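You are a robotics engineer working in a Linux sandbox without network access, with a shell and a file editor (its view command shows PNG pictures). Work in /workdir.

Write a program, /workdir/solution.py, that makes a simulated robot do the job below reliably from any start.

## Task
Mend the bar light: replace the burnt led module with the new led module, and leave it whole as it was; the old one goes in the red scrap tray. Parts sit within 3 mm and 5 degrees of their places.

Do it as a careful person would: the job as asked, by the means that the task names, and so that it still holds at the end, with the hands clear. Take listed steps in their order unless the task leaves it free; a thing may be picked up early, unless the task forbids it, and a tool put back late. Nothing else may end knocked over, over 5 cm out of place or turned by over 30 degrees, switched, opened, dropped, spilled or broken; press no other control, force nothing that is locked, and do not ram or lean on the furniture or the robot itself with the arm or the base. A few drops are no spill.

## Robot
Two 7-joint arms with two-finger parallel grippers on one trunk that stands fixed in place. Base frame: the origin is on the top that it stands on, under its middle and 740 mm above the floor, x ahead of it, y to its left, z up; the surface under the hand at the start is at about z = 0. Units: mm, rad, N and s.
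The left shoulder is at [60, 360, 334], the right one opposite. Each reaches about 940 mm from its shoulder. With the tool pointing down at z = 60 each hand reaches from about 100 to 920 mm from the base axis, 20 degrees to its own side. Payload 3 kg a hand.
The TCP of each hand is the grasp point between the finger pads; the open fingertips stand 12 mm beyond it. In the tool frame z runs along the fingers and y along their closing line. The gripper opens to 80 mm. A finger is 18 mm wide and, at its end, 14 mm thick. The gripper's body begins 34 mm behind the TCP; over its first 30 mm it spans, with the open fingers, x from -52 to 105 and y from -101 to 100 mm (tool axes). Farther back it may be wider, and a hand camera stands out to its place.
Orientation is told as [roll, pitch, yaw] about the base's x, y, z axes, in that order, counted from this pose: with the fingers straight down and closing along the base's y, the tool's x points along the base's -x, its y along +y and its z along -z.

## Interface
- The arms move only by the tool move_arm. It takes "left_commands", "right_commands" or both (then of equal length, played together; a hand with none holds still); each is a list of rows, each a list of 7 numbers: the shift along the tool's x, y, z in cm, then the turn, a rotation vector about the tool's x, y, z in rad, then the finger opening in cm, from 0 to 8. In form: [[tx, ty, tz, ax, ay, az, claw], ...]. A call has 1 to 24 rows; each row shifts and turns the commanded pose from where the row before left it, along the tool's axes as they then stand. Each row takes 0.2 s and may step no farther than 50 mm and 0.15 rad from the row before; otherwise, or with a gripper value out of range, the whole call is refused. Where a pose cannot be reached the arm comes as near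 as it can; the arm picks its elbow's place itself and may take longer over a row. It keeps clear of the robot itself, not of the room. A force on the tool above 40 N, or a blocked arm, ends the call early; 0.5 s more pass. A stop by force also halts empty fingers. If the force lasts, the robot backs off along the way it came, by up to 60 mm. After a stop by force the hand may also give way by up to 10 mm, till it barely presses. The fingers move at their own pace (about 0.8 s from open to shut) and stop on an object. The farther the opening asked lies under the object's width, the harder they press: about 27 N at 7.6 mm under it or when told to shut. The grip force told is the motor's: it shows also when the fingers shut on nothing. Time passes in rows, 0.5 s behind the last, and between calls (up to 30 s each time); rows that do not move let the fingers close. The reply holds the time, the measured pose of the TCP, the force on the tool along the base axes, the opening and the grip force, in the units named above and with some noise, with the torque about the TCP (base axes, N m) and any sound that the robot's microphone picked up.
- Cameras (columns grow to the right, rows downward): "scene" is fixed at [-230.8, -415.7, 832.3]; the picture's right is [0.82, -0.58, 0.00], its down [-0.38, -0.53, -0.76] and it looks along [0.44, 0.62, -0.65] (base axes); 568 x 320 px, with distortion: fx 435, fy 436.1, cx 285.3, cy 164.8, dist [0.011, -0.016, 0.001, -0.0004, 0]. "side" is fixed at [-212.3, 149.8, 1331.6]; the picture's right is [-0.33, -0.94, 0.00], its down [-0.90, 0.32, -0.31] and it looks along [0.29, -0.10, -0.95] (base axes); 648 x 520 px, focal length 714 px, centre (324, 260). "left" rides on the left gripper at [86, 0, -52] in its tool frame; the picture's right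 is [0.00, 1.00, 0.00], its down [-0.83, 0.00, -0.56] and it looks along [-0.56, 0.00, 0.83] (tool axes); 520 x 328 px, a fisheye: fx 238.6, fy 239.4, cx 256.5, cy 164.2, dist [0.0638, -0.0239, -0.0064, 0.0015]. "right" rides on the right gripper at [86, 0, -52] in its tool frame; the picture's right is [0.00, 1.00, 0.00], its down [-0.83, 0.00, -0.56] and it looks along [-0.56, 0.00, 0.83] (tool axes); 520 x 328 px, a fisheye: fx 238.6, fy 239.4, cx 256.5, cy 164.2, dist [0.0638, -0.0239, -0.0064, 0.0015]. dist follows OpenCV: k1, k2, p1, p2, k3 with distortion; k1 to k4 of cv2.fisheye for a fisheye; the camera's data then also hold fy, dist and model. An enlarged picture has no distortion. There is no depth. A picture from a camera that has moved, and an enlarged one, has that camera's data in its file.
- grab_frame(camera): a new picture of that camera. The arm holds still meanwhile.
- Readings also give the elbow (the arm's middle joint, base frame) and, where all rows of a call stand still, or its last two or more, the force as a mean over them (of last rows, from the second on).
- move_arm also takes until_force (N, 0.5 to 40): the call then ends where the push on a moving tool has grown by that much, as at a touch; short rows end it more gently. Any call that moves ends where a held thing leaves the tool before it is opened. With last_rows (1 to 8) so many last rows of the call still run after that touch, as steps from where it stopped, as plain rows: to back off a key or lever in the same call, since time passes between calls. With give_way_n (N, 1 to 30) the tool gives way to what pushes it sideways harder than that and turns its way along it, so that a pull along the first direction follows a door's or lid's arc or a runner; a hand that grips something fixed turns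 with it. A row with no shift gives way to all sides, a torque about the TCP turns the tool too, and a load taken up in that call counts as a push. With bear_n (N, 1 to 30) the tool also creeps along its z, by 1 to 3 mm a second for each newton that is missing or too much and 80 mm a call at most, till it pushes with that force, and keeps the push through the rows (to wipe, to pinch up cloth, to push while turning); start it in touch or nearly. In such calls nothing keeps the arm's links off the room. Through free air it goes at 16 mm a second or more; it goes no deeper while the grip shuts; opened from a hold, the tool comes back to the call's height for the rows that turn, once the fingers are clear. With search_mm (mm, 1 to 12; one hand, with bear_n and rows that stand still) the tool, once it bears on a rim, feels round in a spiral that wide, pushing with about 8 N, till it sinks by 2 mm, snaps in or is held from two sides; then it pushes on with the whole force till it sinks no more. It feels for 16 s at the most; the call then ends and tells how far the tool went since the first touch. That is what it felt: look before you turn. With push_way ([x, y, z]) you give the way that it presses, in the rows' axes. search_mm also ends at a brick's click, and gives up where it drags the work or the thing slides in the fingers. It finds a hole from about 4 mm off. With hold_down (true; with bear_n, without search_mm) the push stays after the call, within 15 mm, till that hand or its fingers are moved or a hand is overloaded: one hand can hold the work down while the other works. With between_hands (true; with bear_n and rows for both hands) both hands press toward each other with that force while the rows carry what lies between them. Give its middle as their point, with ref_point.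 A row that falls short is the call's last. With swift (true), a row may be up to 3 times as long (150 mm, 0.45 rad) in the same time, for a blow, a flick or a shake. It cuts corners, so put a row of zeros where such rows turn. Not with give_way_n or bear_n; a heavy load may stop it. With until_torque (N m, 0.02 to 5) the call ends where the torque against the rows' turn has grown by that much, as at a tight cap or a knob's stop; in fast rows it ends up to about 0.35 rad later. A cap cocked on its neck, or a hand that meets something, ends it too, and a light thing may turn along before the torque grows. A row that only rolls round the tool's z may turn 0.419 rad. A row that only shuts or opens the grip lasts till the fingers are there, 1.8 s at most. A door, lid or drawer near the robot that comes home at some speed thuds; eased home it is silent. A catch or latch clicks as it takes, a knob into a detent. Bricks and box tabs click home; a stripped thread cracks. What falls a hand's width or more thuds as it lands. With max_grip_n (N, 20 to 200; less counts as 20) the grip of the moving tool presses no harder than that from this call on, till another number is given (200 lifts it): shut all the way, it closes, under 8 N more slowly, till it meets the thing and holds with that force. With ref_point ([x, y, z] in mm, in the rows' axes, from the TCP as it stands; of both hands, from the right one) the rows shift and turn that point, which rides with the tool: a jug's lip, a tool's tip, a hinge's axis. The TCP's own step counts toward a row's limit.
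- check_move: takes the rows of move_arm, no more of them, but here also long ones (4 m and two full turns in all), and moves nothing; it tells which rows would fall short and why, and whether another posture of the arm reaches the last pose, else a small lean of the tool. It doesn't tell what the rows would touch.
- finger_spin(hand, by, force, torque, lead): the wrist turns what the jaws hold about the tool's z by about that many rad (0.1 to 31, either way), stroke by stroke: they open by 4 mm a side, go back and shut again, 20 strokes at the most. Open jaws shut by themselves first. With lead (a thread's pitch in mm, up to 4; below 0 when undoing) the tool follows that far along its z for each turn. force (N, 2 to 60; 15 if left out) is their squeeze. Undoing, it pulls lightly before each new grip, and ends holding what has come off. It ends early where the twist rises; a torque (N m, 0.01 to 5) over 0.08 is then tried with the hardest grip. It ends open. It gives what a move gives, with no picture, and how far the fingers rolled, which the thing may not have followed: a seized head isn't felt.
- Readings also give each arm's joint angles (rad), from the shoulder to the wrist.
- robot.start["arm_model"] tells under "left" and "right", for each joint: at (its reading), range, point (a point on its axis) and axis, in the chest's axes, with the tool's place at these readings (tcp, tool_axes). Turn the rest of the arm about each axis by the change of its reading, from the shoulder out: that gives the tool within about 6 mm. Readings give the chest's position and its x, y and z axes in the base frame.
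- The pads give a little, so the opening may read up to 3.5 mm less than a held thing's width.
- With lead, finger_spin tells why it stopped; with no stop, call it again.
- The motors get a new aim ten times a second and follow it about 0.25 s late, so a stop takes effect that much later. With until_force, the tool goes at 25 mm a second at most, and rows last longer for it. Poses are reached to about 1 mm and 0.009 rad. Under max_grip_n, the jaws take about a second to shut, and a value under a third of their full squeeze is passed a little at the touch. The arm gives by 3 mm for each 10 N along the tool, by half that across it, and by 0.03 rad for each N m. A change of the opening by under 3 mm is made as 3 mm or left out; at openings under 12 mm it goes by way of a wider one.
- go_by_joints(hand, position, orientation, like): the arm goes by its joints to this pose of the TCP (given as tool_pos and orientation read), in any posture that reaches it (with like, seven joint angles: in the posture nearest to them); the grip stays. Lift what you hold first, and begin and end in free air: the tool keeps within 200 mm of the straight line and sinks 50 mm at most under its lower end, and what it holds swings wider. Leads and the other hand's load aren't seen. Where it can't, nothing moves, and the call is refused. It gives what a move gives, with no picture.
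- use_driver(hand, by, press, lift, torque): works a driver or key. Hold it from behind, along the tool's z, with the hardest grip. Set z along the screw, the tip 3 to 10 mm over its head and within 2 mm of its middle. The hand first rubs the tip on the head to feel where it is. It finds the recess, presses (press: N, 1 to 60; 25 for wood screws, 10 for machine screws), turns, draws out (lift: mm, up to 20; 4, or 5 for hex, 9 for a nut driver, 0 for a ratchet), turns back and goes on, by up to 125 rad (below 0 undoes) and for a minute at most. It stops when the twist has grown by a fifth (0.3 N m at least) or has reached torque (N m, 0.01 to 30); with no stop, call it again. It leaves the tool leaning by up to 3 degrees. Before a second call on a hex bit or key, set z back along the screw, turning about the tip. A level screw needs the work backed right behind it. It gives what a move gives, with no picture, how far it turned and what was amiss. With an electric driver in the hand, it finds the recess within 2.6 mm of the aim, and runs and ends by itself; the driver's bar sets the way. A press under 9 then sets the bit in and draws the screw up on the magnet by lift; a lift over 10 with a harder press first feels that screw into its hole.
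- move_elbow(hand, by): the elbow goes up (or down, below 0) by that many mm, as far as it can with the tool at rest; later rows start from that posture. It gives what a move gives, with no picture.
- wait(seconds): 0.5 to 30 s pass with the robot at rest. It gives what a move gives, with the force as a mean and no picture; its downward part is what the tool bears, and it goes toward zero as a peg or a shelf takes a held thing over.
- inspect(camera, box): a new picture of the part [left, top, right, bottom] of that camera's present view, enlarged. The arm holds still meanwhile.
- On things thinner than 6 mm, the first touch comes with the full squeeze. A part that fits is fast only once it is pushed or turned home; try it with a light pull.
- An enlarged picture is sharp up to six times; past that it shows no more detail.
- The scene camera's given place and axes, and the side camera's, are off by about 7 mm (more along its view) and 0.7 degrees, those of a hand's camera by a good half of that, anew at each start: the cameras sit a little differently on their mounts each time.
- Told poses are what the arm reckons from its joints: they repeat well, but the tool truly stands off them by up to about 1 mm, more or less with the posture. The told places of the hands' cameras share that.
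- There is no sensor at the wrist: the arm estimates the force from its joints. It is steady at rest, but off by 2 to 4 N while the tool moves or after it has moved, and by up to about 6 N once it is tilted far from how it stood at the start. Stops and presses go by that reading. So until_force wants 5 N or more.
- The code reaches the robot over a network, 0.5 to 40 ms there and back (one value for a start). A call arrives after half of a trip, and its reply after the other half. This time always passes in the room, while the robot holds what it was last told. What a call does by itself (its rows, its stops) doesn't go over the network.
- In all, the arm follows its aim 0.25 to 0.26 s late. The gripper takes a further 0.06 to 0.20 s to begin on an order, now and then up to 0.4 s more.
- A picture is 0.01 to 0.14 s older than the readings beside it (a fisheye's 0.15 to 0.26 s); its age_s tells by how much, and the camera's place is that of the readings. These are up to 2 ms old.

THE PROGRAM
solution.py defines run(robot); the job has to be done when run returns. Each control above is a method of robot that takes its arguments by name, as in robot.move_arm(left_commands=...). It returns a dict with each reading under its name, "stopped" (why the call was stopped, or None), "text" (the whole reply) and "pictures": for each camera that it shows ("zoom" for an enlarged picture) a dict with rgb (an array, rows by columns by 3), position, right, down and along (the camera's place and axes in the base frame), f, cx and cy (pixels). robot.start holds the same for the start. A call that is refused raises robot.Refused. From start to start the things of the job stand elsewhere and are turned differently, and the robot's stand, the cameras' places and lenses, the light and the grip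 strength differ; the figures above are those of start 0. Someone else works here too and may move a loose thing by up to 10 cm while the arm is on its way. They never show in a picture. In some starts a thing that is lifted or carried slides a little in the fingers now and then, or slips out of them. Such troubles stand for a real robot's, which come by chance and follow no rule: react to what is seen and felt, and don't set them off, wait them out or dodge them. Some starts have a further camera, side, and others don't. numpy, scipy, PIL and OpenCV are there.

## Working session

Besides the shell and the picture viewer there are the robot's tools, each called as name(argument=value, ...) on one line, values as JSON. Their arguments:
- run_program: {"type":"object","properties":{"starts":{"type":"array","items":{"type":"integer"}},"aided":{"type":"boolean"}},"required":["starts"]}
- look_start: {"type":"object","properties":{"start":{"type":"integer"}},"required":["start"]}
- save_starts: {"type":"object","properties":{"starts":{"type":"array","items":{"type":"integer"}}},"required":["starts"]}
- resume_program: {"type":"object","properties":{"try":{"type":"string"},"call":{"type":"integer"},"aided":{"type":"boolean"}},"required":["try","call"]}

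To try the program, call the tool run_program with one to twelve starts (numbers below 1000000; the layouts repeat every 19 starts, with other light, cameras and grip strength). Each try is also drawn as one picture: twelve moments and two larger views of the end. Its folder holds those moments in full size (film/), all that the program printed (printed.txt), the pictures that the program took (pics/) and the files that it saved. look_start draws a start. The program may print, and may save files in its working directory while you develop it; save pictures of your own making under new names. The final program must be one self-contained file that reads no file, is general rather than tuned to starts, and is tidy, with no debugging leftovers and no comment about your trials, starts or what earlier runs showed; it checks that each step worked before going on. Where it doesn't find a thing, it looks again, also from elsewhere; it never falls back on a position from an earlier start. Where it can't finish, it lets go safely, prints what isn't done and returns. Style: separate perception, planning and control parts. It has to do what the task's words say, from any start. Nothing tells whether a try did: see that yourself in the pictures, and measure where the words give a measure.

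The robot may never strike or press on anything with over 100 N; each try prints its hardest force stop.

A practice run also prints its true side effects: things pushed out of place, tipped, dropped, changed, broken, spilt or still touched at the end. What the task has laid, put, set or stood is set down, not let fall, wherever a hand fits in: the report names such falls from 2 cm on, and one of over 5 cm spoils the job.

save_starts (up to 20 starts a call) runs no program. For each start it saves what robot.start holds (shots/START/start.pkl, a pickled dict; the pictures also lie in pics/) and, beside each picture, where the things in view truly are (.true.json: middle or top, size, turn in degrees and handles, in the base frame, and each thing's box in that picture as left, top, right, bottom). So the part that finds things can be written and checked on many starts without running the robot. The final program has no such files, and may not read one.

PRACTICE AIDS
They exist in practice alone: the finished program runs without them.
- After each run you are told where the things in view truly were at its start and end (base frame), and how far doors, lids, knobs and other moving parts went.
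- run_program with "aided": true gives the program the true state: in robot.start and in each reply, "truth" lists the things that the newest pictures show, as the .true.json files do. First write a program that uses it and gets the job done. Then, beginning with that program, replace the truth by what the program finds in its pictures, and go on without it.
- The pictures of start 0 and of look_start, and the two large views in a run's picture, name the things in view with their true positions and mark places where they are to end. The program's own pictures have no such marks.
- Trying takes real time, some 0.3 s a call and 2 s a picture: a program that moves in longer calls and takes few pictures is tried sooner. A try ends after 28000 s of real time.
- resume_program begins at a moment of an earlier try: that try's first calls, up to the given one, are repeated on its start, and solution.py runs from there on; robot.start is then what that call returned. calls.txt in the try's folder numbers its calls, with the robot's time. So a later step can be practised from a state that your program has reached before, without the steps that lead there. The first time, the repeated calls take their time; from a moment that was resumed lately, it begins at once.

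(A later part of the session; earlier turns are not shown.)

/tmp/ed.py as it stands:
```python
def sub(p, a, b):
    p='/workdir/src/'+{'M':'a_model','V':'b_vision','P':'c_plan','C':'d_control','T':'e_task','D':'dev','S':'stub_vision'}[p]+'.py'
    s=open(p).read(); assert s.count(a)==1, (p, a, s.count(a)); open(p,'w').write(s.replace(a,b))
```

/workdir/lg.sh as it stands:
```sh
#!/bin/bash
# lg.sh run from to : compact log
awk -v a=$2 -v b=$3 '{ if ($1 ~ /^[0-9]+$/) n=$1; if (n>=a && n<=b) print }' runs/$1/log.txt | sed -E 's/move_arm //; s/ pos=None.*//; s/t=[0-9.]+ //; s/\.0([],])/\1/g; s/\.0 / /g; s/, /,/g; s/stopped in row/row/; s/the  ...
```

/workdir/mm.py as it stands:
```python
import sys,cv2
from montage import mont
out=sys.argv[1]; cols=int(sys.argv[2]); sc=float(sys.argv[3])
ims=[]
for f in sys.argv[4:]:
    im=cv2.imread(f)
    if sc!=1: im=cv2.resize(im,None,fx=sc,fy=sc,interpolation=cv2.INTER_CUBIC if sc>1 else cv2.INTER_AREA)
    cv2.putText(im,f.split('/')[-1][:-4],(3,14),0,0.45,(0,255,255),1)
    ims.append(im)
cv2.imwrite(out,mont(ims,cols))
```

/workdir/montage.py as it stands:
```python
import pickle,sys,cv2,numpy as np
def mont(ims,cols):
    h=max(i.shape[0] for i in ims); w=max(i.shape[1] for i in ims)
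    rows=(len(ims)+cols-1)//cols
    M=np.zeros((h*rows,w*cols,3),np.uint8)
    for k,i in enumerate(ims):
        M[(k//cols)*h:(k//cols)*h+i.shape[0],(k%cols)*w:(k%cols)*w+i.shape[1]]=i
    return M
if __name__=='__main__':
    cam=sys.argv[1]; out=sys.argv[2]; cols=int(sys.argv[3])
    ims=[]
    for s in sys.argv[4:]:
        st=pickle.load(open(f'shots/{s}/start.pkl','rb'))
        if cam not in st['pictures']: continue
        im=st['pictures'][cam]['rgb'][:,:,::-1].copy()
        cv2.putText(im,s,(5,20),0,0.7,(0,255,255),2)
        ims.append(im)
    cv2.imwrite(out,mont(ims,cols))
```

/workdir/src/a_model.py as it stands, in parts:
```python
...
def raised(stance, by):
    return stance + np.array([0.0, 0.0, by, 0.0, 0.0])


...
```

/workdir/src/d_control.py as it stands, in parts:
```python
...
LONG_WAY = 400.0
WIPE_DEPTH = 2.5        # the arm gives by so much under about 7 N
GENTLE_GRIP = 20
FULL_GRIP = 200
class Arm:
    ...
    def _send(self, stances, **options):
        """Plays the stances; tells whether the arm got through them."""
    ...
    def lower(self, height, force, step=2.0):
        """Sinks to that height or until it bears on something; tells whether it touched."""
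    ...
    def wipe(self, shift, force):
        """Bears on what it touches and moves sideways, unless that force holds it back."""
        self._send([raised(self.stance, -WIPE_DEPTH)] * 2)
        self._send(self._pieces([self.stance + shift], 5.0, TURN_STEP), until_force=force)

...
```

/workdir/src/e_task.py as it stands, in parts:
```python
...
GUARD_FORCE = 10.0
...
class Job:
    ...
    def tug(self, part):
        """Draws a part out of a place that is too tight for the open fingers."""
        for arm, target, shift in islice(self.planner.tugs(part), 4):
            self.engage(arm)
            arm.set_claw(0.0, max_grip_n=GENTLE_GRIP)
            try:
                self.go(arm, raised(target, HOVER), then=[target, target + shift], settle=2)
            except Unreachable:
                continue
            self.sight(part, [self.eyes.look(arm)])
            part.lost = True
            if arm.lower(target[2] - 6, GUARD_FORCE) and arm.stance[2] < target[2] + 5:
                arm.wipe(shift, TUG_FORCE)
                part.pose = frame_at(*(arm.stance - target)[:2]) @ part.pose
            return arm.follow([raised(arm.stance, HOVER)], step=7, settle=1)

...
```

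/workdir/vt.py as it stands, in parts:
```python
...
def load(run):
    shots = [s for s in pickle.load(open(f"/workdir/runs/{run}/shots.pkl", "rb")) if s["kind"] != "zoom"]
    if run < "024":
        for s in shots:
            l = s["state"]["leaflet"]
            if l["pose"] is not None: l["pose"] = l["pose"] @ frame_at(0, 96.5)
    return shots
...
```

View /workdir/v/a.png

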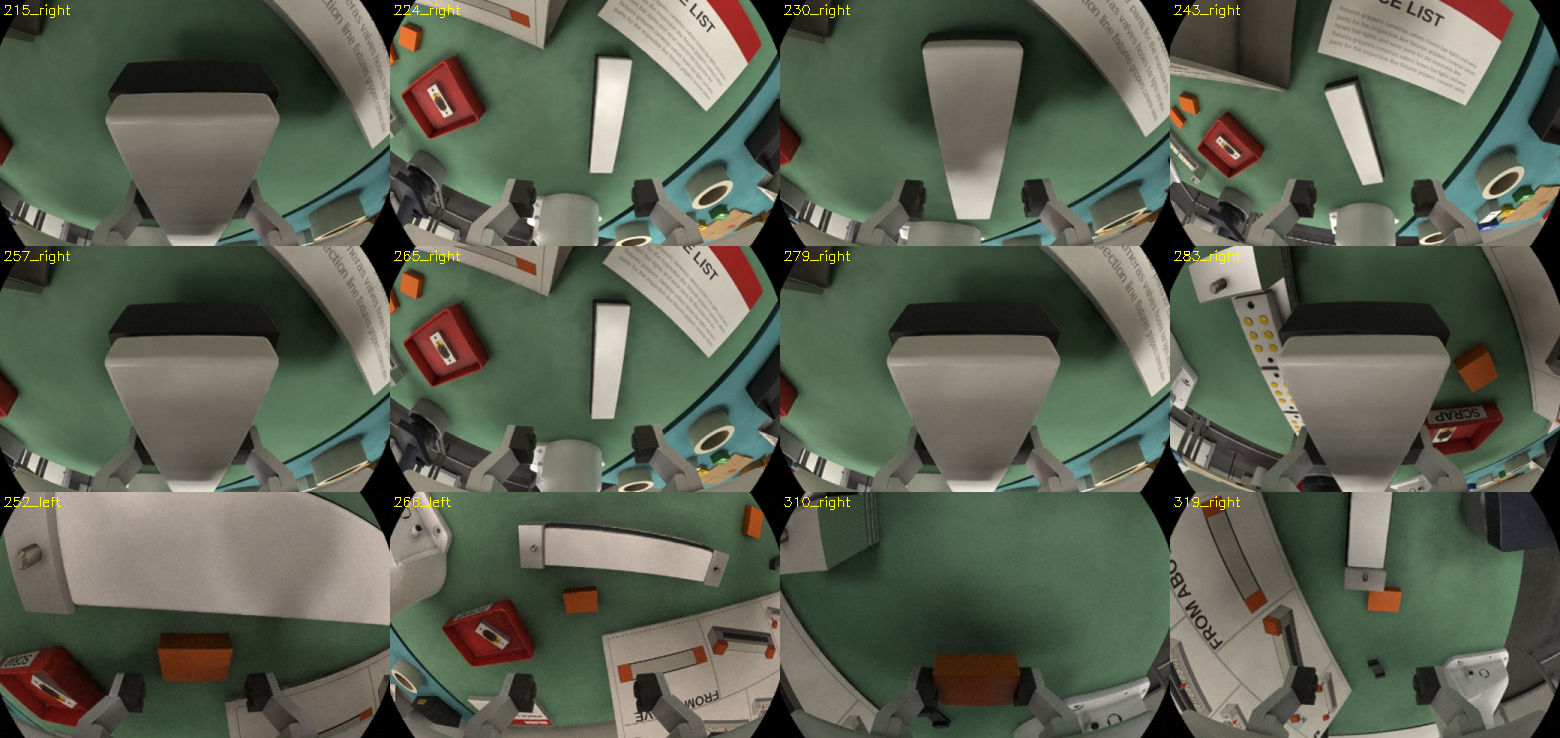

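run_program(starts=[110,111,112,113,114,115,116,117,118,119,120,121])

```text
start 110: the program ran to its end; ended at 599 s after 401 calls; force stops 0; side effects: none; picture: runs/044_start110/film.png
truly, at the start (base frame, mm): bar light housing middle [145.0, 143.0, 26.0], turned -101.0 degrees; led module middle [267.0, 173.0, 17.0], turned -80.0 degrees; glare frame middle [145.0, 143.0, 25.0], turned -101.0 degrees; opal diffuser middle [145.0, 143.0, 36.0], turned -101.0 degrees; end clip middle [165.0, 244.0, 52.0], turned -101.0 degrees; end clip middle [125.0, 42.0, 52.0], turned -101.0 degrees; scrap top [185.0, -164.0, 4.0], turned 123.0 degrees; leaflet middle [417.0, 99.0, 133.0], turned -88.0 degrees; black antistatic tote middle [500.0, 440.0, 28.0], turned -91.0 degrees; module rest middle [267.0, 173.0, 6.0], turned 10.0 degrees; price list book middle [500.0, 810.0, 8.0], turned -96.0 degrees
truly, at the end (base frame, mm): bar light housing middle [167.0, 116.0, 26.0], turned -101.0 degrees; led module middle [167.0, 116.0, 21.0], turned -101.0 degrees; glare frame middle [168.0, 115.0, 25.0], turned -101.0 degrees; opal diffuser middle [168.0, 115.0, 36.0], turned -101.0 degrees; end clip middle [187.0, 217.0, 52.0], turned -100.0 degrees; end clip middle [147.0, 15.0, 52.0], turned -102.0 degrees; burnt led module middle [187.0, -164.0, 9.0], turned 33.0 degrees; scrap top [185.0, -164.0, 4.0], turned 123.0 degrees; cream tape roll middle [300.0, -700.0, 24.0], turned -90.0 degrees; boxed spare lens middle [140.0, -825.0, 20.0], turned -84.0 degrees; boxed suction cups middle [220.0, -940.0, 17.0], turned -87.0 degrees; black antistatic tote middle [500.0, -780.0, 28.0], turned -85.0 degrees; price list book middle [500.0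, 810.0, 8.0], turned -96.0 degrees
#65 pick right end clip g0/3.1/0.0; aside
#85 pick right end clip g0/0.0/-0.2; aside
  #98 STOP place/approach/views/go/follow: stopped in row 12 (right hand): the held thing left the tool; the commanded pose is now th
  #98 ['heard: thud']
Setback: the end clip slipped out of the fingers
#99 hunt end clip
#108 pick right cover g-18/3.1/0.0; aside
#133 pick right burnt module g0/3.1/0.0; aside*
#153 pick left burnt module g0/3.1/0.0; scrap
#179 pick right new module g0/1.6/0.0; aside*
#205 hunt new module
#216 pick right new module g0/3.1/0.0; seat
#238 pick right cover g-18/3.1/0.0; seat
#262 pick right end clip g0/3.1/0.0; seat
Setback: neither arm could move the end clip
#287 hunt end clip
Setback: neither arm could move the end clip
#307 hunt end clip
Setback: neither arm could move the end clip
#338 hunt end clip
Setback: neither arm could move the end clip
#361 hunt end clip
#371 pick right end clip g0/0.0/0.0; seat
UNDONE: []
calls 401 checks 76 failed 0 pics 71 t 598.5 real 496 cpu 41

start 111: the program ran to its end; ended at 344 s after 246 calls; force stops 0; side effects: none; picture: runs/044_start111/film.png
truly, at the start (base frame, mm): bar light housing middle [137.0, 116.0, 26.0], turned -64.0 degrees; led module middle [210.0, 294.0, 17.0], turned -65.0 degrees; glare frame middle [137.0, 116.0, 25.0], turned -64.0 degrees; opal diffuser middle [137.0, 116.0, 36.0], turned -64.0 degrees; end clip middle [92.0, 209.0, 52.0], turned -64.0 degrees; end clip middle [183.0, 23.0, 52.0], turned -64.0 degrees; scrap top [230.0, -190.0, 4.0], turned -90.0 degrees; leaflet middle [399.0, 154.0, 133.0], turned -96.0 degrees; black antistatic tote middle [500.0, 540.0, 28.0], turned -91.0 degrees; module rest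 middle [210.0, 294.0, 6.0], turned 25.0 degrees; red scrap tray middle [230.0, -190.0, 15.0], turned -90.0 degrees
truly, at the end (base frame, mm): bar light housing middle [138.0, 116.0, 26.0], turned -64.0 degrees; led module middle [138.0, 116.0, 21.0], turned -64.0 degrees; glare frame middle [138.0, 116.0, 25.0], turned -64.0 degrees; opal diffuser middle [138.0, 115.0, 36.0], turned -64.0 degrees; end clip middle [93.0, 208.0, 52.0], turned -64.0 degrees; end clip middle [182.0, 23.0, 52.0], turned -64.0 degrees; burnt led module middle [231.0, -191.0, 9.0], turned 180.0 degrees; scrap top [230.0, -190.0, 4.0], turned -90.0 degrees; boxed suction cups middle [220.0, -840.0, 17.0], turned -87.0 degrees; cream tape roll middle [300.0, -600.0, 24.0], turned -90.0 degrees; boxed spare lens middle [140.0, -725.0, 20.0], turned -84.0 degrees; boxed test probes middle [125.0, -845.0, 13.0], turned -95.0 degrees; black antistatic tote middle [500.0, -680.0, 28.0], turned -85.0 degrees
#47 pick left end clip g0/0.0/0.0; aside
#68 pick right end clip g0/0.0/-0.2; aside
#94 pick right cover g-18/3.1/0.0; aside
#117 pick left burnt module g-12/3.1/-0.12; scrap
#144 pick right new module g0/3.1/-0.12; seat
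#171 pick right cover g-18/3.1/0.0; seat
#193 pick right end clip g0/3.1/0.0; seat
#217 pick right end clip g0/0.0/-0.2; seat
UNDONE: []
calls 246 checks 45 failed 0 pics 46 t 343.6 real 302 cpu 19

start 112: the program ran to its end; ended at 327 s after 255 calls; force stops 0; side effects: none; picture: runs/044_start112/film.png
truly, at the start (base frame, mm): bar light housing middle [142.0, -57.0, 26.0], turned -114.0 degrees; led module middle [281.0, 273.0, 17.0], turned -92.0 degrees; glare frame middle [142.0, -57.0, 25.0], turned -114.0 degrees; opal diffuser middle [142.0, -57.0, 36.0], turned -114.0 degrees; end clip middle [184.0, 37.0, 52.0], turned -114.0 degrees; end clip middle [101.0, -151.0, 52.0], turned -114.0 degrees; scrap top [230.0, -290.0, 4.0], turned -90.0 degrees; leaflet middle [483.0, 75.0, 133.0], turned -81.0 degrees; price list book middle [500.0, -410.0, 8.0], turned -94.0 degrees; red scrap tray middle [230.0, -290.0, 15.0], turned -90.0 degrees
truly, at the end (base frame, mm): bar light housing middle [143.0, -58.0, 26.0], turned -114.0 degrees; led module middle [143.0, -58.0, 21.0], turned -114.0 degrees; glare frame middle [143.0, -58.0, 25.0], turned -114.0 degrees; opal diffuser middle [143.0, -57.0, 36.0], turned -114.0 degrees; end clip middle [184.0, 36.0, 52.0], turned -114.0 degrees; end clip middle [101.0, -152.0, 52.0], turned -113.0 degrees; burnt led module middle [231.0, -282.0, 9.0], turned -149.0 degrees; scrap top [230.0, -290.0, 4.0], turned -90.0 degrees; cream tape roll middle [300.0, -700.0, 24.0], turned -90.0 degrees; boxed spare lens middle [140.0, -825.0, 20.0], turned -84.0 degrees; boxed suction cups middle [220.0, -940.0, 17.0], turned -87.0 degrees; black antistatic tote middle [500.0, -780.0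, 28.0], turned -85.0 degrees; price list book middle [500.0, 810.0, 8.0], turned -96.0 degrees
#47 pick left end clip g0/0.0/0.0; aside
#68 pick left end clip g0/3.1/0.0; aside
#88 pick left cover g-18/0.0/0.0; aside
#110 pick left burnt module g0/0.0/0.0; scrap
#130 pick right new module g0/1.6/0.0; aside*
#157 pick right new module g0/3.1/0.0; seat
#177 pick left cover g-18/0.0/0.0; seat
#203 pick left end clip g0/0.0/0.0; seat
#229 pick left end clip g0/3.1/0.0; seat
UNDONE: []
calls 255 checks 47 failed 0 pics 50 t 326.9 real 293 cpu 19

start 113: the program ran to its end; ended at 341 s after 257 calls; force stops 0; side effects: none; picture: runs/044_start113/film.png
truly, at the start (base frame, mm): bar light housing middle [180.0, 36.0, 26.0], turned -72.0 degrees; led module middle [138.0, 233.0, 17.0], turned -85.0 degrees; glare frame middle [180.0, 36.0, 25.0], turned -72.0 degrees; opal diffuser middle [180.0, 36.0, 36.0], turned -72.0 degrees; end clip middle [148.0, 134.0, 52.0], turned -72.0 degrees; end clip middle [212.0, -62.0, 52.0], turned -72.0 degrees; scrap top [177.0, -172.0, 4.0], turned -24.0 degrees; leaflet middle [437.0, -19.0, 133.0], turned -100.0 degrees; black antistatic tote middle [500.0, 440.0, 28.0], turned -91.0 degrees; red scrap tray middle [177.0, -172.0, 15.0], turned -24.0 degrees; price list book middle [500.0, -410.0, 8.0], turned -94.0 degrees
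truly, at the end (base frame, mm): bar light housing middle [181.0, 35.0, 26.0], turned -72.0 degrees; led module middle [182.0, 35.0, 21.0], turned -72.0 degrees; glare frame middle [182.0, 36.0, 25.0], turned -72.0 degrees; opal diffuser middle [182.0, 36.0, 36.0], turned -72.0 degrees; end clip middle [150.0, 134.0, 52.0], turned -71.0 degrees; end clip middle [213.0, -63.0, 52.0], turned -73.0 degrees; burnt led module middle [178.0, -172.0, 9.0], turned -114.0 degrees; scrap top [177.0, -172.0, 4.0], turned -24.0 degrees; cream tape roll middle [300.0, -700.0, 24.0], turned -90.0 degrees; boxed spare lens middle [140.0, -825.0, 20.0], turned -84.0 degrees; boxed suction cups middle [220.0, -940.0, 17.0], turned -87.0 degrees; black antistatic tote middle [500.0, -780.0, 28.0], turned -85.0 degrees; price list book middle [500.0, 810.0, 8.0], turned -96.0 degrees
#48 pick left end clip g0/0.0/0.0; aside
#69 pick right end clip g0/0.0/0.0; aside
#95 pick right cover g-18/3.1/0.0; aside
#117 pick left burnt module g0/0.0/0.0; scrap
#142 pick right new module g-12/3.1/-0.12; seat
#168 pick right cover g-18/3.1/0.0; seat
#189 pick left end clip g0/0.0/0.0; Setback: the end clip was not where it had been
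#198 pick left end clip g0/0.0/0.0; seat
#223 pick right end clip g0/0.0/0.0; seat
UNDONE: []
calls 257 checks 48 failed 0 pics 47 t 341.1 real 293 cpu 17

start 114: the program ran to its end; ended at 340 s after 256 calls; force stops 0; side effects: none; picture: runs/044_start114/film.png
truly, at the start (base frame, mm): bar light housing middle [241.0, 62.0, 26.0], turned -73.0 degrees; led module middle [218.0, 242.0, 17.0], turned -71.0 degrees; glare frame middle [241.0, 62.0, 25.0], turned -73.0 degrees; opal diffuser middle [241.0, 62.0, 36.0], turned -73.0 degrees; end clip middle [211.0, 160.0, 52.0], turned -73.0 degrees; end clip middle [272.0, -37.0, 52.0], turned -73.0 degrees; scrap top [230.0, -290.0, 4.0], turned -90.0 degrees; leaflet middle [447.0, 95.0, 133.0], turned -93.0 degrees; black antistatic tote middle [500.0, 440.0, 28.0], turned -91.0 degrees; module rest middle [218.0, 242.0, 6.0], turned 19.0 degrees
truly, at the end (base frame, mm): bar light housing middle [242.0, 61.0, 26.0], turned -73.0 degrees; led module middle [242.0, 61.0, 21.0], turned -73.0 degrees; glare frame middle [243.0, 61.0, 25.0], turned -73.0 degrees; opal diffuser middle [242.0, 61.0, 36.0], turned -73.0 degrees; end clip middle [212.0, 159.0, 52.0], turned -72.0 degrees; end clip middle [272.0, -38.0, 52.0], turned -73.0 degrees; burnt led module middle [232.0, -282.0, 9.0], turned -150.0 degrees; scrap top [230.0, -290.0, 4.0], turned -90.0 degrees; cream tape roll middle [300.0, -700.0, 24.0], turned -90.0 degrees; boxed spare lens middle [140.0, -825.0, 20.0], turned -84.0 degrees; boxed suction cups middle [220.0, -940.0, 17.0], turned -87.0 degrees; black antistatic tote middle [500.0, -780.0, 28.0], turned -85.0 degrees; price list book middle [500.0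, 810.0, 8.0], turned -96.0 degrees
#47 pick left end clip g0/0.0/0.0; aside
#67 pick right end clip g0/0.0/0.0; aside
#92 pick right cover g-18/3.1/0.0; aside
#114 pick left burnt module g0/0.0/0.0; scrap
#139 pick right new module g0/3.1/0.0; seat
#166 pick right cover g-18/3.1/0.0; seat
#187 pick left end clip g0/0.0/0.0; seat
#218 pick right end clip g0/0.0/0.0; seat
UNDONE: []
calls 256 checks 48 failed 0 pics 47 t 339.7 real 286 cpu 16

start 115: the program ran to its end; ended at 387 s after 281 calls; force stops 0; side effects: none; picture: runs/044_start115/film.png
truly, at the start (base frame, mm): bar light housing middle [159.0, -108.0, 26.0], turned -45.0 degrees; led module middle [143.0, 205.0, 17.0], turned -75.0 degrees; glare frame middle [159.0, -108.0, 25.0], turned -45.0 degrees; opal diffuser middle [159.0, -108.0, 36.0], turned -45.0 degrees; end clip middle [85.0, -36.0, 52.0], turned -45.0 degrees; end clip middle [232.0, -181.0, 52.0], turned -45.0 degrees; scrap top [230.0, -390.0, 4.0], turned -90.0 degrees; leaflet middle [447.0, -38.0, 133.0], turned -103.0 degrees; price list book middle [500.0, -510.0, 8.0], turned -94.0 degrees; red scrap tray middle [230.0, -390.0, 15.0], turned -90.0 degrees; cream tape roll middle [300.0, -800.0, 24.0], turned -90.0 degrees; black antistatic tote middle [500.0, -880.0, 28.0], turned -85.0 degrees
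truly, at the end (base frame, mm): bar light housing middle [160.0, -107.0, 26.0], turned -45.0 degrees; led module middle [160.0, -108.0, 21.0], turned -46.0 degrees; glare frame middle [160.0, -107.0, 25.0], turned -45.0 degrees; opal diffuser middle [160.0, -107.0, 36.0], turned -45.0 degrees; end clip middle [87.0, -34.0, 52.0], turned -44.0 degrees; end clip middle [232.0, -180.0, 52.0], turned -46.0 degrees; burnt led module middle [237.0, -390.0, 9.0], turned -179.0 degrees; scrap top [230.0, -390.0, 4.0], turned -90.0 degrees; cream tape roll middle [300.0, -800.0, 24.0], turned -90.0 degrees; price list book middle [500.0, 710.0, 8.0], turned -96.0 degrees; boxed spare lens middle [140.0, -925.0, 20.0], turned -84.0 degrees; black antistatic tote middle [500.0, -880.0, 28.0], turned -85.0 degrees
#47 pick left end clip g0/0.0/0.0; aside
#68 pick right end clip g0/0.0/0.0; aside
#95 pick left cover g-18/0.0/0.0; aside
#122 pick left burnt module g-12/0.0/0.0; scrap
#144 pick right new module g0/3.1/-0.12; aside*
#171 pick left new module g0/3.1/0.0; seat
#198 pick left cover g-18/0.0/0.0; seat
#219 pick left end clip g0/0.0/0.0; seat
#245 pick right end clip g0/0.0/0.0; seat
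UNDONE: []
calls 281 checks 51 failed 0 pics 51 t 386.7 real 327 cpu 25

start 116: the program ran to its end; ended at 334 s after 253 calls; force stops 0; side effects: none; picture: runs/044_start116/film.png
truly, at the start (base frame, mm): bar light housing middle [125.0, 30.0, 26.0], turned -82.0 degrees; led module middle [242.0, 227.0, 17.0], turned -105.0 degrees; glare frame middle [125.0, 30.0, 25.0], turned -82.0 degrees; opal diffuser middle [125.0, 30.0, 36.0], turned -82.0 degrees; end clip middle [110.0, 132.0, 52.0], turned -82.0 degrees; end clip middle [140.0, -72.0, 52.0], turned -82.0 degrees; scrap top [148.0, -196.0, 4.0], turned -177.0 degrees; leaflet middle [470.0, -100.0, 133.0], turned -92.0 degrees; black antistatic tote middle [500.0, 390.0, 28.0], turned -91.0 degrees; price list book middle [500.0, 760.0, 8.0], turned -96.0 degrees; module rest middle [242.0, 227.0, 6.0], turned -15.0 degrees; red scrap tray middle [148.0, -196.0, 15.0], turned -177.0 degrees
truly, at the end (base frame, mm): bar light housing middle [139.0, 32.0, 26.0], turned -82.0 degrees; led module middle [139.0, 32.0, 21.0], turned -82.0 degrees; glare frame middle [140.0, 32.0, 25.0], turned -82.0 degrees; opal diffuser middle [139.0, 32.0, 36.0], turned -82.0 degrees; end clip middle [124.0, 134.0, 52.0], turned -82.0 degrees; end clip middle [154.0, -70.0, 52.0], turned -83.0 degrees; burnt led module middle [149.0, -195.0, 9.0], turned -87.0 degrees; scrap top [148.0, -196.0, 4.0], turned -177.0 degrees; cream tape roll middle [300.0, -750.0, 24.0], turned -90.0 degrees; boxed spare lens middle [140.0, -875.0, 20.0], turned -84.0 degrees; black antistatic tote middle [500.0, -830.0, 28.0], turned -85.0 degrees; price list book middle [500.0, 760.0, 8.0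], turned -96.0 degrees
#66 pick right end clip g0/3.1/0.0; aside
#87 pick right end clip g0/0.0/0.0; aside
#107 pick right cover g-18/3.1/0.0; aside
#129 pick left burnt module g0/0.0/0.0; scrap
#154 pick right new module g0/3.1/0.0; seat
#180 pick right cover g-18/3.1/0.0; seat
  #199 STOP place/set_down/feel/feel_in: stopped in row 2 (right hand): it sank and bears again, or is held from two sides; the com
  #199 feel_in [ -0.2   0.5 -16.7]
#202 pick right end clip g0/3.1/0.0; seat
#223 pick right end clip g0/0.0/0.0; seat
UNDONE: []
calls 253 checks 46 failed 0 pics 48 t 334.5 real 311 cpu 16

start 117: the program ran to its end; ended at 370 s after 272 calls; force stops 0; side effects: none; picture: runs/044_start117/film.png
truly, at the start (base frame, mm): bar light housing middle [118.0, -89.0, 26.0], turned -95.0 degrees; led module middle [243.0, 271.0, 17.0], turned -64.0 degrees; glare frame middle [118.0, -89.0, 25.0], turned -95.0 degrees; opal diffuser middle [118.0, -89.0, 36.0], turned -95.0 degrees; end clip middle [127.0, 13.0, 52.0], turned -95.0 degrees; end clip middle [110.0, -192.0, 52.0], turned -95.0 degrees; scrap top [230.0, -290.0, 4.0], turned -90.0 degrees; leaflet middle [472.0, -46.0, 133.0], turned -80.0 degrees; price list book middle [500.0, -410.0, 8.0], turned -94.0 degrees; red scrap tray middle [230.0, -290.0, 15.0], turned -90.0 degrees; cream tape roll middle [300.0, -700.0, 24.0], turned -90.0 degrees; black antistatic tote middle [500.0, -780.0, 28.0], turned -85.0 degrees
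truly, at the end (base frame, mm): bar light housing middle [146.0, -77.0, 26.0], turned -95.0 degrees; glare frame middle [147.0, -76.0, 25.0], turned -95.0 degrees; opal diffuser middle [147.0, -76.0, 36.0], turned -94.0 degrees; end clip middle [155.0, 26.0, 52.0], turned -94.0 degrees; end clip middle [138.0, -179.0, 52.0], turned -96.0 degrees; burnt led module middle [230.0, -281.0, 9.0], turned -150.0 degrees; scrap top [230.0, -290.0, 4.0], turned -90.0 degrees; cream tape roll middle [300.0, -700.0, 24.0], turned -90.0 degrees; boxed spare lens middle [140.0, -825.0, 20.0], turned -84.0 degrees; boxed suction cups middle [220.0, -940.0, 17.0], turned -87.0 degrees; black antistatic tote middle [500.0, -780.0, 28.0], turned -85.0 degrees
#59 pick left end clip g0/0.0/-0.12; aside
  #72 STOP place/approach/views/go/follow: stopped in row 6 (left hand): the held thing left the tool; the commanded pose is now the 
Setback: the end clip slipped out of the fingers
#73 hunt end clip
#81 pick left end clip g0/3.1/0.0; aside
#100 pick left cover g-18/0.0/0.0; aside
#122 pick left burnt module g0/0.0/0.0; scrap
#142 pick right new module g20/3.1/0.0; seat
#168 pick left cover g-18/0.0/0.0; seat
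Setback: neither arm could move the end clip
#196 hunt end clip
Setback: neither arm could move the end clip
#206 hunt end clip
#224 pick left end clip g0/0.0/0.0; seat
#246 pick left end clip g0/3.1/0.0; seat
UNDONE: []
calls 272 checks 53 failed 0 pics 53 t 369.7 real 348 cpu 20

start 118: the program ran to its end; ended at 337 s after 241 calls; force stops 0; side effects: none; picture: runs/044_start118/film.png
truly, at the start (base frame, mm): bar light housing middle [190.0, 89.0, 26.0], turned -123.0 degrees; led module middle [262.0, 250.0, 17.0], turned -97.0 degrees; glare frame middle [190.0, 89.0, 25.0], turned -123.0 degrees; opal diffuser middle [190.0, 89.0, 36.0], turned -123.0 degrees; end clip middle [246.0, 176.0, 52.0], turned -123.0 degrees; end clip middle [135.0, 2.0, 52.0], turned -123.0 degrees; scrap top [125.0, -173.0, 4.0], turned -158.0 degrees; black antistatic tote middle [500.0, 440.0, 28.0], turned -91.0 degrees; leaflet middle [446.0, 107.0, 133.0], turned -95.0 degrees; module rest middle [262.0, 250.0, 6.0], turned -7.0 degrees
truly, at the end (base frame, mm): bar light housing middle [189.0, 89.0, 26.0], turned -122.0 degrees; led module middle [189.0, 88.0, 21.0], turned -123.0 degrees; glare frame middle [190.0, 89.0, 25.0], turned -123.0 degrees; opal diffuser middle [190.0, 89.0, 36.0], turned -123.0 degrees; end clip middle [245.0, 176.0, 52.0], turned -122.0 degrees; end clip middle [134.0, 2.0, 52.0], turned -123.0 degrees; burnt led module middle [125.0, -172.0, 9.0], turned -68.0 degrees; scrap top [125.0, -173.0, 4.0], turned -158.0 degrees; cream tape roll middle [300.0, -700.0, 24.0], turned -90.0 degrees; boxed spare lens middle [140.0, -825.0, 20.0], turned -84.0 degrees; boxed suction cups middle [220.0, -940.0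, 17.0], turned -87.0 degrees; black antistatic tote middle [500.0, -780.0, 28.0], turned -85.0 degrees; price list book middle [500.0, 810.0, 8.0], turned -96.0 degrees
#48 pick left end clip g0/0.0/0.0; aside
#69 pick right end clip g0/0.0/0.0; aside
#94 pick right cover g-18/3.1/0.0; aside
#117 pick left burnt module g0/0.0/0.0; scrap
#141 pick right new module g0/3.1/0.0; seat
#169 pick right cover g-18/3.1/0.0; seat
#190 pick right end clip g0/3.1/0.0; seat
#211 pick right end clip g0/0.0/0.0; seat
UNDONE: []
calls 241 checks 45 failed 0 pics 46 t 337.3 real 288 cpu 18

start 119: the program ran to its end; ended at 335 s after 246 calls; force stops 0; side effects: none; picture: runs/044_start119/film.png
truly, at the start (base frame, mm): bar light housing middle [209.0, -60.0, 26.0], turned -83.0 degrees; led module middle [240.0, 233.0, 17.0], turned -51.0 degrees; glare frame middle [209.0, -60.0, 25.0], turned -83.0 degrees; opal diffuser middle [209.0, -60.0, 36.0], turned -83.0 degrees; end clip middle [197.0, 42.0, 52.0], turned -83.0 degrees; end clip middle [222.0, -163.0, 52.0], turned -83.0 degrees; scrap top [230.0, -290.0, 4.0], turned -90.0 degrees; leaflet middle [427.0, 25.0, 133.0], turned -94.0 degrees; price list book middle [500.0, -410.0, 8.0], turned -94.0 degrees; red scrap tray middle [230.0, -290.0, 15.0], turned -90.0 degrees; black antistatic tote middle [500.0, 440.0, 28.0], turned -91.0 degrees
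truly, at the end (base frame, mm): bar light housing middle [210.0, -61.0, 26.0], turned -83.0 degrees; led module middle [210.0, -61.0, 21.0], turned -83.0 degrees; glare frame middle [210.0, -60.0, 25.0], turned -84.0 degrees; opal diffuser middle [210.0, -60.0, 36.0], turned -83.0 degrees; end clip middle [197.0, 41.0, 52.0], turned -83.0 degrees; end clip middle [222.0, -163.0, 52.0], turned -83.0 degrees; burnt led module middle [231.0, -290.0, 9.0], turned -150.0 degrees; scrap top [230.0, -290.0, 4.0], turned -90.0 degrees; cream tape roll middle [300.0, -700.0, 24.0], turned -90.0 degrees; boxed spare lens middle [140.0, -825.0, 20.0], turned -84.0 degrees; boxed suction cups middle [220.0, -940.0, 17.0], turned -87.0 degrees; black antistatic tote middle [500.0, -780.0, 28.0], turned -85.0 degrees; price list book middle [500.0, 810.0, 8.0], turned -96.0 degrees
#47 pick left end clip g0/0.0/0.0; aside
#68 pick left end clip g0/3.1/0.0; aside
#88 pick right cover g-18/3.1/0.0; aside
#116 pick left burnt module g0/0.0/0.0; scrap
#142 pick right new module g0/3.1/0.0; seat
#168 pick right cover g-18/3.1/0.0; seat
#188 pick left end clip g0/0.0/0.0; seat
#220 pick left end clip g0/3.1/0.0; seat
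UNDONE: []
calls 246 checks 46 failed 0 pics 46 t 335.2 real 303 cpu 17

start 120: the program ran to its end; ended at 350 s after 263 calls; force stops 0; side effects: none; picture: runs/044_start120/film.png
truly, at the start (base frame, mm): bar light housing middle [159.0, 179.0, 26.0], turned -136.0 degrees; led module middle [281.0, 372.0, 17.0], turned -65.0 degrees; glare frame middle [159.0, 179.0, 25.0], turned -136.0 degrees; opal diffuser middle [159.0, 179.0, 36.0], turned -136.0 degrees; end clip middle [232.0, 251.0, 52.0], turned -136.0 degrees; end clip middle [85.0, 107.0, 52.0], turned -136.0 degrees; scrap top [225.0, -39.0, 4.0], turned 137.0 degrees; leaflet middle [456.0, 48.0, 133.0], turned -88.0 degrees; black antistatic tote middle [500.0, 540.0, 28.0], turned -91.0 degrees; module rest middle [281.0, 372.0, 6.0], turned 25.0 degrees
truly, at the end (base frame, mm): bar light housing middle [169.0, 168.0, 26.0], turned -136.0 degrees; led module middle [168.0, 168.0, 21.0], turned -136.0 degrees; glare frame middle [168.0, 169.0, 25.0], turned -136.0 degrees; opal diffuser middle [169.0, 168.0, 36.0], turned -136.0 degrees; end clip middle [243.0, 240.0, 52.0], turned -136.0 degrees; end clip middle [95.0, 96.0, 52.0], turned -136.0 degrees; burnt led module middle [224.0, -39.0, 9.0], turned -133.0 degrees; scrap top [225.0, -39.0, 4.0], turned 137.0 degrees; boxed suction cups middle [220.0, -840.0, 17.0], turned -87.0 degrees; cream tape roll middle [300.0, -600.0, 24.0], turned -90.0 degrees; boxed spare lens middle [140.0, -725.0, 20.0], turned -84.0 degrees; boxed test probes middle [125.0, -845.0, 13.0], turned -95.0 degrees; black antistatic tote middle [500.0, -680.0, 28.0], turned -85.0 degrees
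#66 pick right end clip g0/0.0/0.0; aside
#88 pick right end clip g0/0.0/0.0; aside
#108 pick right cover g-18/0.0/-0.15; aside
#134 pick right burnt module g0/3.1/0.0; scrap
#155 pick right new module g0/3.1/0.0; seat
#175 pick right cover g-18/0.0/-0.15; seat
#205 pick right end clip g0/0.0/0.0; seat
#230 pick right end clip g0/0.0/0.0; seat
UNDONE: []
calls 263 checks 47 failed 0 pics 51 t 349.8 real 342 cpu 24

start 121: the program ran to its end; ended at 310 s after 233 calls; force stops 0; side effects: none; picture: runs/044_start121/film.png
truly, at the start (base frame, mm): bar light housing middle [199.0, -102.0, 26.0], turned -107.0 degrees; led module middle [124.0, 148.0, 17.0], turned -118.0 degrees; glare frame middle [199.0, -102.0, 25.0], turned -107.0 degrees; opal diffuser middle [199.0, -102.0, 36.0], turned -107.0 degrees; end clip middle [229.0, -3.0, 52.0], turned -107.0 degrees; end clip middle [170.0, -200.0, 52.0], turned -107.0 degrees; scrap top [230.0, -390.0, 4.0], turned -90.0 degrees; leaflet middle [466.0, 0.0, 133.0], turned -98.0 degrees; price list book middle [500.0, -510.0, 8.0], turned -94.0 degrees; red scrap tray middle [230.0, -390.0, 15.0], turned -90.0 degrees; cream tape roll middle [300.0, -800.0, 24.0], turned -90.0 degrees
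truly, at the end (base frame, mm): bar light housing middle [200.0, -103.0, 26.0], turned -106.0 degrees; led module middle [200.0, -103.0, 21.0], turned -106.0 degrees; glare frame middle [199.0, -103.0, 25.0], turned -106.0 degrees; opal diffuser middle [199.0, -103.0, 36.0], turned -106.0 degrees; end clip middle [229.0, -4.0, 52.0], turned -106.0 degrees; end clip middle [170.0, -202.0, 52.0], turned -107.0 degrees; burnt led module middle [243.0, -397.0, 9.0], turned -179.0 degrees; scrap top [230.0, -390.0, 4.0], turned -90.0 degrees; cream tape roll middle [300.0, -800.0, 24.0], turned -90.0 degrees; boxed spare lens middle [140.0, -925.0, 20.0], turned -84.0 degrees; black antistatic tote middle [500.0, -880.0, 28.0], turned -85.0 degrees
#47 pick left end clip g0/0.0/0.0; aside
#68 pick left end clip g0/3.1/0.0; aside
#88 pick left cover g-18/0.0/0.0; aside
#110 pick left burnt module g0/0.0/0.0; scrap
#130 pick right new module g12/3.1/0.0; seat
#158 pick left cover g-18/0.0/0.0; seat
#185 pick left end clip g0/0.0/0.0; seat
#207 pick left end clip g0/3.1/0.0; seat
UNDONE: []
calls 233 checks 43 failed 0 pics 45 t 309.5 real 289 cpu 17
```

```bash
cd /workdir; W=210 ./lg.sh 044_start110 93 107 | grep -v trim; W=170 ./lg.sh 044_start110 283 372 | grep -vE "trim|park|hunt/" | head -50; python3 - <<'EOF'
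import pickle,numpy as np,math
for r in ('044_start110','044_start117'):
    S=pickle.load(open(f'/workdir/runs/{r}/shots.pkl','rb')); last=None
    for s in S:
        st=s['state']; d=[(k,st[k]['pose'][:3,3].round().astype(int).tolist(),round(math.degrees(math.atan2(st[k]['pose'][1,0],st[k]['pose'][0,0])))) for k in('housing','clip0','clip1') if st[k]['pose'] is not None]
        if 'hunt' in s['stack'] and d!=last: print(r,s['n'],d); last=d
    print([ (s['n'],s['stack'][-30:]) for s in S if 'seen_in' in s['stack']])
EOF
```

```text
93 right pick/unlatch/twist/follow pos=[178.9,223.3,59.8] o=[0.002,-0.201,1.387] F=[-0.5,-0.3,1.1] open=43.7 j=[1.1,0.6,0.2,2.2,-0.4,0.3,0.3]  ['heard: pop'] 
94 right pick/follow pos=[179.3,223.2,73.1] o=[0.002,-0.201,1.387] F=[-0.1,0.3,0.3] open=43.7 j=[1.1,0.5,0.3,2.2,-0.4,0.3,0.3]   
95 right pick/follow pos=[179,223.1,83.9] o=[0.002,-0.201,1.387] F=[0.3,-1.2,-1.7] open=43.7 j=[1,0.5,0.3,2.2,-0.4,0.3,0.3]   
96 grab_frame right pick/look
== place ['right','aside']
98 right place/approach/views/go/follow pos=[256.7,353.5,101.5] o=[0.007,-0.206,2.813] F=[1.5,0.4,-0.7] open=12.5 j=[0.8,1,0.7,1.3,-0.5,1,-1.3] row 12 (right hand): the held thing left the tool; 
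99 right place/approach/views/go/follow/_check_hold/release/set_claw pos=[256.6,353.5,101.6] o=[-0.003,-0.202,2.813] F=[1.1,0.5,0.1] open=60.5 j=[0.8,1,0.7,1.3,-0.5,1,-1.3]   
== hunt ['end clip']
100 move_elbow right hunt/rise/go/lift_elbow pos=[256.5,353.3,101.5] o=[-0.002,-0.206,2.815] F=[1.4,-0.5,0.1] open=60.5 j=[1,0.9,0.3,1.3,-0,0.9,-1.6]   OUT OF REACH
102 right hunt/rise/go/follow pos=[257.3,352.7,110.2] o=[-0.002,-0.206,2.815] F=[0.7,-1.5,-0.3] open=60.5 j=[1,0.9,0.3,1.4,-0,0.9,-1.6]   
104 right hunt/go/follow pos=[300.5,308.9,170.6] o=[-0.003,-0.002,2.354] F=[-0.9,0.6,-0.1] open=60.5 j=[1.1,0.7,0.1,1.5,-0.1,1,-1.1]   
105 grab_frame right hunt/look
107 right hunt/tell_height/go/follow pos=[275,340.2,129.8] o=[0,-0.005,-2.878] F=[-0.1,-1.5,-0.6] open=60.5 j=[1,0.8,0.4,1.4,-0.3,1,-2]   
283 grab_frame right place/confirm/seen_in_seat/look
== hunt ['end clip']
300 right clear_the_way/tug/set_claw pos=[300.2,-759.7,399.7] o=[-0.002,-0.003,-0.801] F=[0.6,-0.7,1.9] open=0 j=[0,-0.5,-0.9,2.2,-0.4,1.3,0.1]   
302 right clear_the_way/tug/go/follow pos=[262.4,5.9,299.7] o=[0,0.006,2.524] F=[0.8,0.3,0.2] open=0 j=[1.3,-0.4,-0.3,2.5,-0.1,1,-1.4]   
303 right clear_the_way/tug/go/follow pos=[260.6,224.1,134.5] o=[0,-0.002,-3.124] F=[0.5,0.3,0] open=0 j=[1.4,0.5,-0.2,2,0.1,0.7,-2]   
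304 right clear_the_way/tug/go/follow pos=[251.8,335,52.5] o=[0.004,0,-2.885] F=[0.3,-0.5,0.9] open=0 j=[1.3,0.9,0.1,1.4,-0.1,0.8,-2.1]   
305 grab_frame right clear_the_way/tug/look
306 right clear_the_way/tug/lower pos=[252.2,335.6,27.1] o=[0,0,-2.876] F=[-0.6,-1.7,9.5] open=0 j=[1.3,1,0.1,1.4,-0.1,0.8,-2.1]   
307 right clear_the_way/tug/follow pos=[252.2,334.2,46.6] o=[0.002,0,-2.878] F=[2.3,0.3,-0.2] open=0 j=[1.3,0.9,0.1,1.4,-0.1,0.8,-2.1]   
== hunt ['end clip']
316 right make_room/grip/set_claw pos=[275.8,333.4,130.4] o=[0.002,-0.001,-3.142] F=[1.6,1.4,-0.7] open=59.8 j=[0.9,0.8,0.5,1.4,-0.4,1,-1.7]   
318 right make_room/grip/go/follow pos=[160.8,119,68.4] o=[0.002,0,1.365] F=[-0.3,0.9,-0.1] open=59.8 j=[1.1,0.4,0.2,2.4,-0.2,0.4,0.1]   
319 grab_frame right make_room/grip/look
320 right make_room/grip/follow pos=[159.7,119.7,64.3] o=[0.002,0,1.365] F=[-0.2,0.6,1.2] open=59.8 j=[1.1,0.4,0.2,2.4,-0.2,0.4,0.1]   
321 right make_room/grip/lower pos=[160,120.1,31.9] o=[0.002,0,1.373] F=[-0.7,1.3,1.4] open=59.8 j=[1.2,0.5,0.2,2.4,-0.2,0.3,0.2]   
322 right make_room/grip/close/set_claw pos=[160,120.1,31.9] o=[0,-0.002,1.373] F=[-0.7,1.1,2.6] open=43.7 j=[1.2,0.5,0.2,2.4,-0.2,0.3,0.2]   
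323 right make_room/grip/close/set_claw pos=[160,120.1,31.9] o=[0,-0.002,1.373] F=[-0.1,1.6,3.1] open=43.4 j=[1.2,0.5,0.2,2.4,-0.2,0.3,0.2]   
324 right make_room/follow pos=[167.5,115.9,31.8] o=[0.002,-0.002,1.375] F=[-1.3,0.8,4.6] open=43.4 j=[1.1,0.5,0.2,2.4,-0.2,0.3,0.2]   
325 right make_room/back_off/set_claw pos=[167.6,115.8,31.8] o=[0.002,0,1.375] F=[0.3,-0.4,1.3] open=60.5 j=[1.1,0.5,0.2,2.4,-0.2,0.3,0.2]   
326 right make_room/back_off/follow pos=[167.9,115.7,69.3] o=[0.002,0,1.375] F=[0.6,0,-0.5] open=60.5 j=[1.1,0.4,0.2,2.4,-0.2,0.4,0.1]   
327 grab_frame right make_room/look
331 right clear_the_way/tug/set_claw pos=[300.1,-760,399.7] o=[0.004,-0.002,-0.805] F=[1.3,0.6,0.2] open=0 j=[-0.1,-0.5,-0.8,2.2,-0.3,1.3,0.1]   
333 right clear_the_way/tug/go/follow pos=[262.5,6.3,300] o=[0,0.002,2.524] F=[0.1,1.4,-0.4] open=0 j=[1.3,-0.4,-0.2,2.5,-0.1,1,-1.4]   
334 right clear_the_way/tug/go/follow pos=[259.9,224.4,134.7] o=[0.002,-0.003,-3.121] F=[1.2,-0.3,0.4] open=0 j=[1.3,0.5,-0.1,2,0.1,0.7,-2]   
335 right clear_the_way/tug/go/follow pos=[251.8,333.4,53.2] o=[0.002,0,-2.88] F=[0.1,-0.6,0.6] open=0 j=[1.3,0.9,0.1,1.4,-0.1,0.8,-2.1]   
336 grab_frame right clear_the_way/tug/look
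337 right clear_the_way/tug/lower pos=[252.3,334.6,27.2] o=[-0.002,0.002,-2.88] F=[-0.3,-0.1,8] open=0 j=[1.3,1,0.1,1.4,-0.1,0.8,-2.1]   
338 right clear_the_way/tug/follow pos=[252.4,333.1,47.5] o=[0,0,-2.88] F=[1.3,-0.8,-0.5] open=0 j=[1.2,0.9,0.1,1.4,-0.1,0.8,-2.1]   
== hunt ['end clip']
352 right clear_the_way/tug/set_claw pos=[300.1,-759.8,400.1] o=[0.001,0,-0.801] F=[1,1.2,-0.5] open=0 j=[0,-0.5,-0.9,2.2,-0.4,1.3,0.1]   
354 right clear_the_way/tug/go/follow pos=[262.9,6.1,299.4] o=[0.003,0.004,2.524] F=[1.4,-1.1,0.5] open=0 j=[1.3,-0.4,-0.3,2.5,-0.1,1,-1.4]   
355 right clear_the_way/tug/go/follow pos=[260.4,224.7,135.2] o=[0.004,0,-3.123] F=[1.5,-1.1,0.6] open=0 j=[1.4,0.5,-0.2,2,0.1,0.7,-2]   
356 right clear_the_way/tug/go/follow pos=[252.3,333,52] o=[0.002,0.002,-2.883] F=[1.2,0.5,-0.5] open=0 j=[1.3,0.9,0,1.4,-0,0.8,-2.1]   
357 grab_frame right clear_the_way/tug/look
358 right clear_the_way/tug/lower pos=[253.1,334.1,27.1] o=[0.002,0.002,-2.883] F=[-0.2,0,3.2] open=0 j=[1.3,0.9,0,1.4,-0,0.8,-2.1] row 16 (right hand): the force on the 
359 right clear_the_way/tug/wipe pos=[252.9,333.7,27.1] o=[0,0.002,-2.883] F=[0,0,6.5] open=0 j=[1.3,0.9,0,1.4,-0,0.8,-2.1]   
360 right clear_the_way/tug/wipe pos=[252.6,398.3,27.2] o=[0,0,-2.883] F=[1.6,-1.4,7.9] open=0 j=[1.2,1.2,0.3,0.9,-0.3,1,-2]   
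361 right clear_the_way/tug/follow pos=[253,397.9,49.9] o=[0.002,0.002,-2.883] F=[-1,0.3,-0.6] open=0 j=[1.2,1.2,0.3,0.9,-0.3,1.1,-2]   
== hunt ['end clip']
== pick ['right','end clip','g0/0.0/0.0']
372 right pick/grip/set_claw pos=[275.4,396.7,129.8] o=[0,0,-2.88] F=[1.5,1.1,0.1] open=60.5 j=[1,1.1,0.6,0.9,-0.6,1.2,-1.9]   
044_start110 105 [('housing', [161, 122, 0], -100), ('clip0', [222, -37, 0], -74), ('clip1', [256, 353, 86], 161)]
044_start110 108 [('housing', [161, 122, 0], -100), ('clip0', [222, -37, 0], -74), ('clip1', [252, 334, 0], 154)]
044_start110 210 [('housing', [159, 120, 0], -101), ('clip0', [222, -37, 0], -74), ('clip1', [252, 334, 0], 154)]
044_start110 291 [('housing', [160, 119, 0], -102), ('clip0', [139, 18, 44], -102), ('clip1', [252, 334, 0], 154)]
044_start110 294 [('housing', [160, 119, 0], -102), ('clip0', [139, 18, 44], -102), ('clip1', [252, 334, 0], 153)]
044_start110 315 [('housing', [160, 119, 0], -102), ('clip0', [139, 18, 44], -102), ('clip1', [252, 334, 0], 154)]
044_start110 343 [('housing', [167, 116, 0], -101), ('clip0', [147, 15, 44], -101), ('clip1', [252, 334, 0], 153)]
044_start110 346 [('housing', [167, 116, 0], -101), ('clip0', [147, 15, 44], -101), ('clip1', [253, 334, 0], 154)]
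044_start110 367 [('housing', [167, 116, 0], -101), ('clip0', [147, 15, 44], -101), ('clip1', [253, 398, 0], 153)]
044_start110 371 [('housing', [167, 116, 0], -101), ('clip0', [147, 15, 44], -101), ('clip1', [252, 391, 0], 154)]
[(238, 'lace/confirm/seen_in_seat/look'), (262, 'lace/confirm/seen_in_seat/look'), (283, 'lace/confirm/seen_in_seat/look'), (396, 'lace/confirm/seen_in_seat/look')]
044_start117 78 [('housing', [137, -92, 0], -96), ('clip0', [251, -174, 35], -91), ('clip1', [147, 10, 44], 84)]
044_start117 81 [('housing', [137, -92, 0], -96), ('clip0', [209, -180, 0], -57), ('clip1', [147, 10, 44], 84)]
044_start117 200 [('housing', [135, -93, 0], -95), ('clip0', [210, -180, 0], -57), ('clip1', [282, -108, 0], 45)]
044_start117 203 [('housing', [135, -93, 0], -95), ('clip0', [209, -181, 0], -57), ('clip1', [282, -108, 0], 45)]
044_start117 210 [('housing', [135, -93, 0], -95), ('clip0', [209, -180, 0], -57), ('clip1', [282, -108, 0], 45)]
044_start117 213 [('housing', [135, -93, 0], -95), ('clip0', [209, -181, 0], -57), ('clip1', [282, -108, 0], 45)]
[(168, 'lace/confirm/seen_in_seat/look'), (193, 'lace/confirm/seen_in_seat/look'), (246, 'lace/confirm/seen_in_seat/look'), (267, 'lace/confirm/seen_in_seat/look')]
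```

```bash
cd /workdir && cat > /tmp/p.py <<'EOF'
exec(open('/tmp/ed.py').read())
sub('T','''            if arm.lower(target[2] - 6, GUARD_FORCE) and arm.stance[2] < target[2] + 5:
''','''            arm.lower(target[2] - WIPE_DEPTH, GUARD_FORCE)
            if arm.tool[2, 3] < target[2] + 5:
''')
sub('C','''        self._send([raised(self.stance, -WIPE_DEPTH)] * 2)
''','''        self._send([raised(self.stance, self.tool[2, 3] - WIPE_DEPTH - self.stance[2])] * 2)
''')
sub('C','''WIPE_DEPTH = 2.5        # the arm gives by so much under about 7 N
''','''WIPE_DEPTH = 3.0        # the arm gives by so much under 5 to 10 N
''')
EOF
python3 /tmp/p.py; python3 - <<'EOF'
import json,glob
for f in glob.glob('/workdir/shots/9/pics/*side*.true.json'):
    d=json.load(open(f)); print(d.keys())
    for t in d['things']:
        if set(t)-{'name','centre','size','yaw','tilt','foot_top_z','box'}: print(t)
EOF
P=runs/044_start117/pics; ls $P | grep png | sed -n '36,44p' | tr '\n' ' '; python3 mm.py v/b.png 2 1 $(ls $P/*right.png | tail -3) $(ls $P/*left.png | tail -1)
```

```text
dict_keys(['time_s', 'things'])
{'name': 'scrap', 'top': [230.0, -190.0, 4.0], 'size': [134.0, 94.0], 'yaw': -90.0}
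179_right.png 187_right.png 190_right.png 197_right.png 207_left.png 215_left.png 218_left.png 225_left.png 233_left.png 
```

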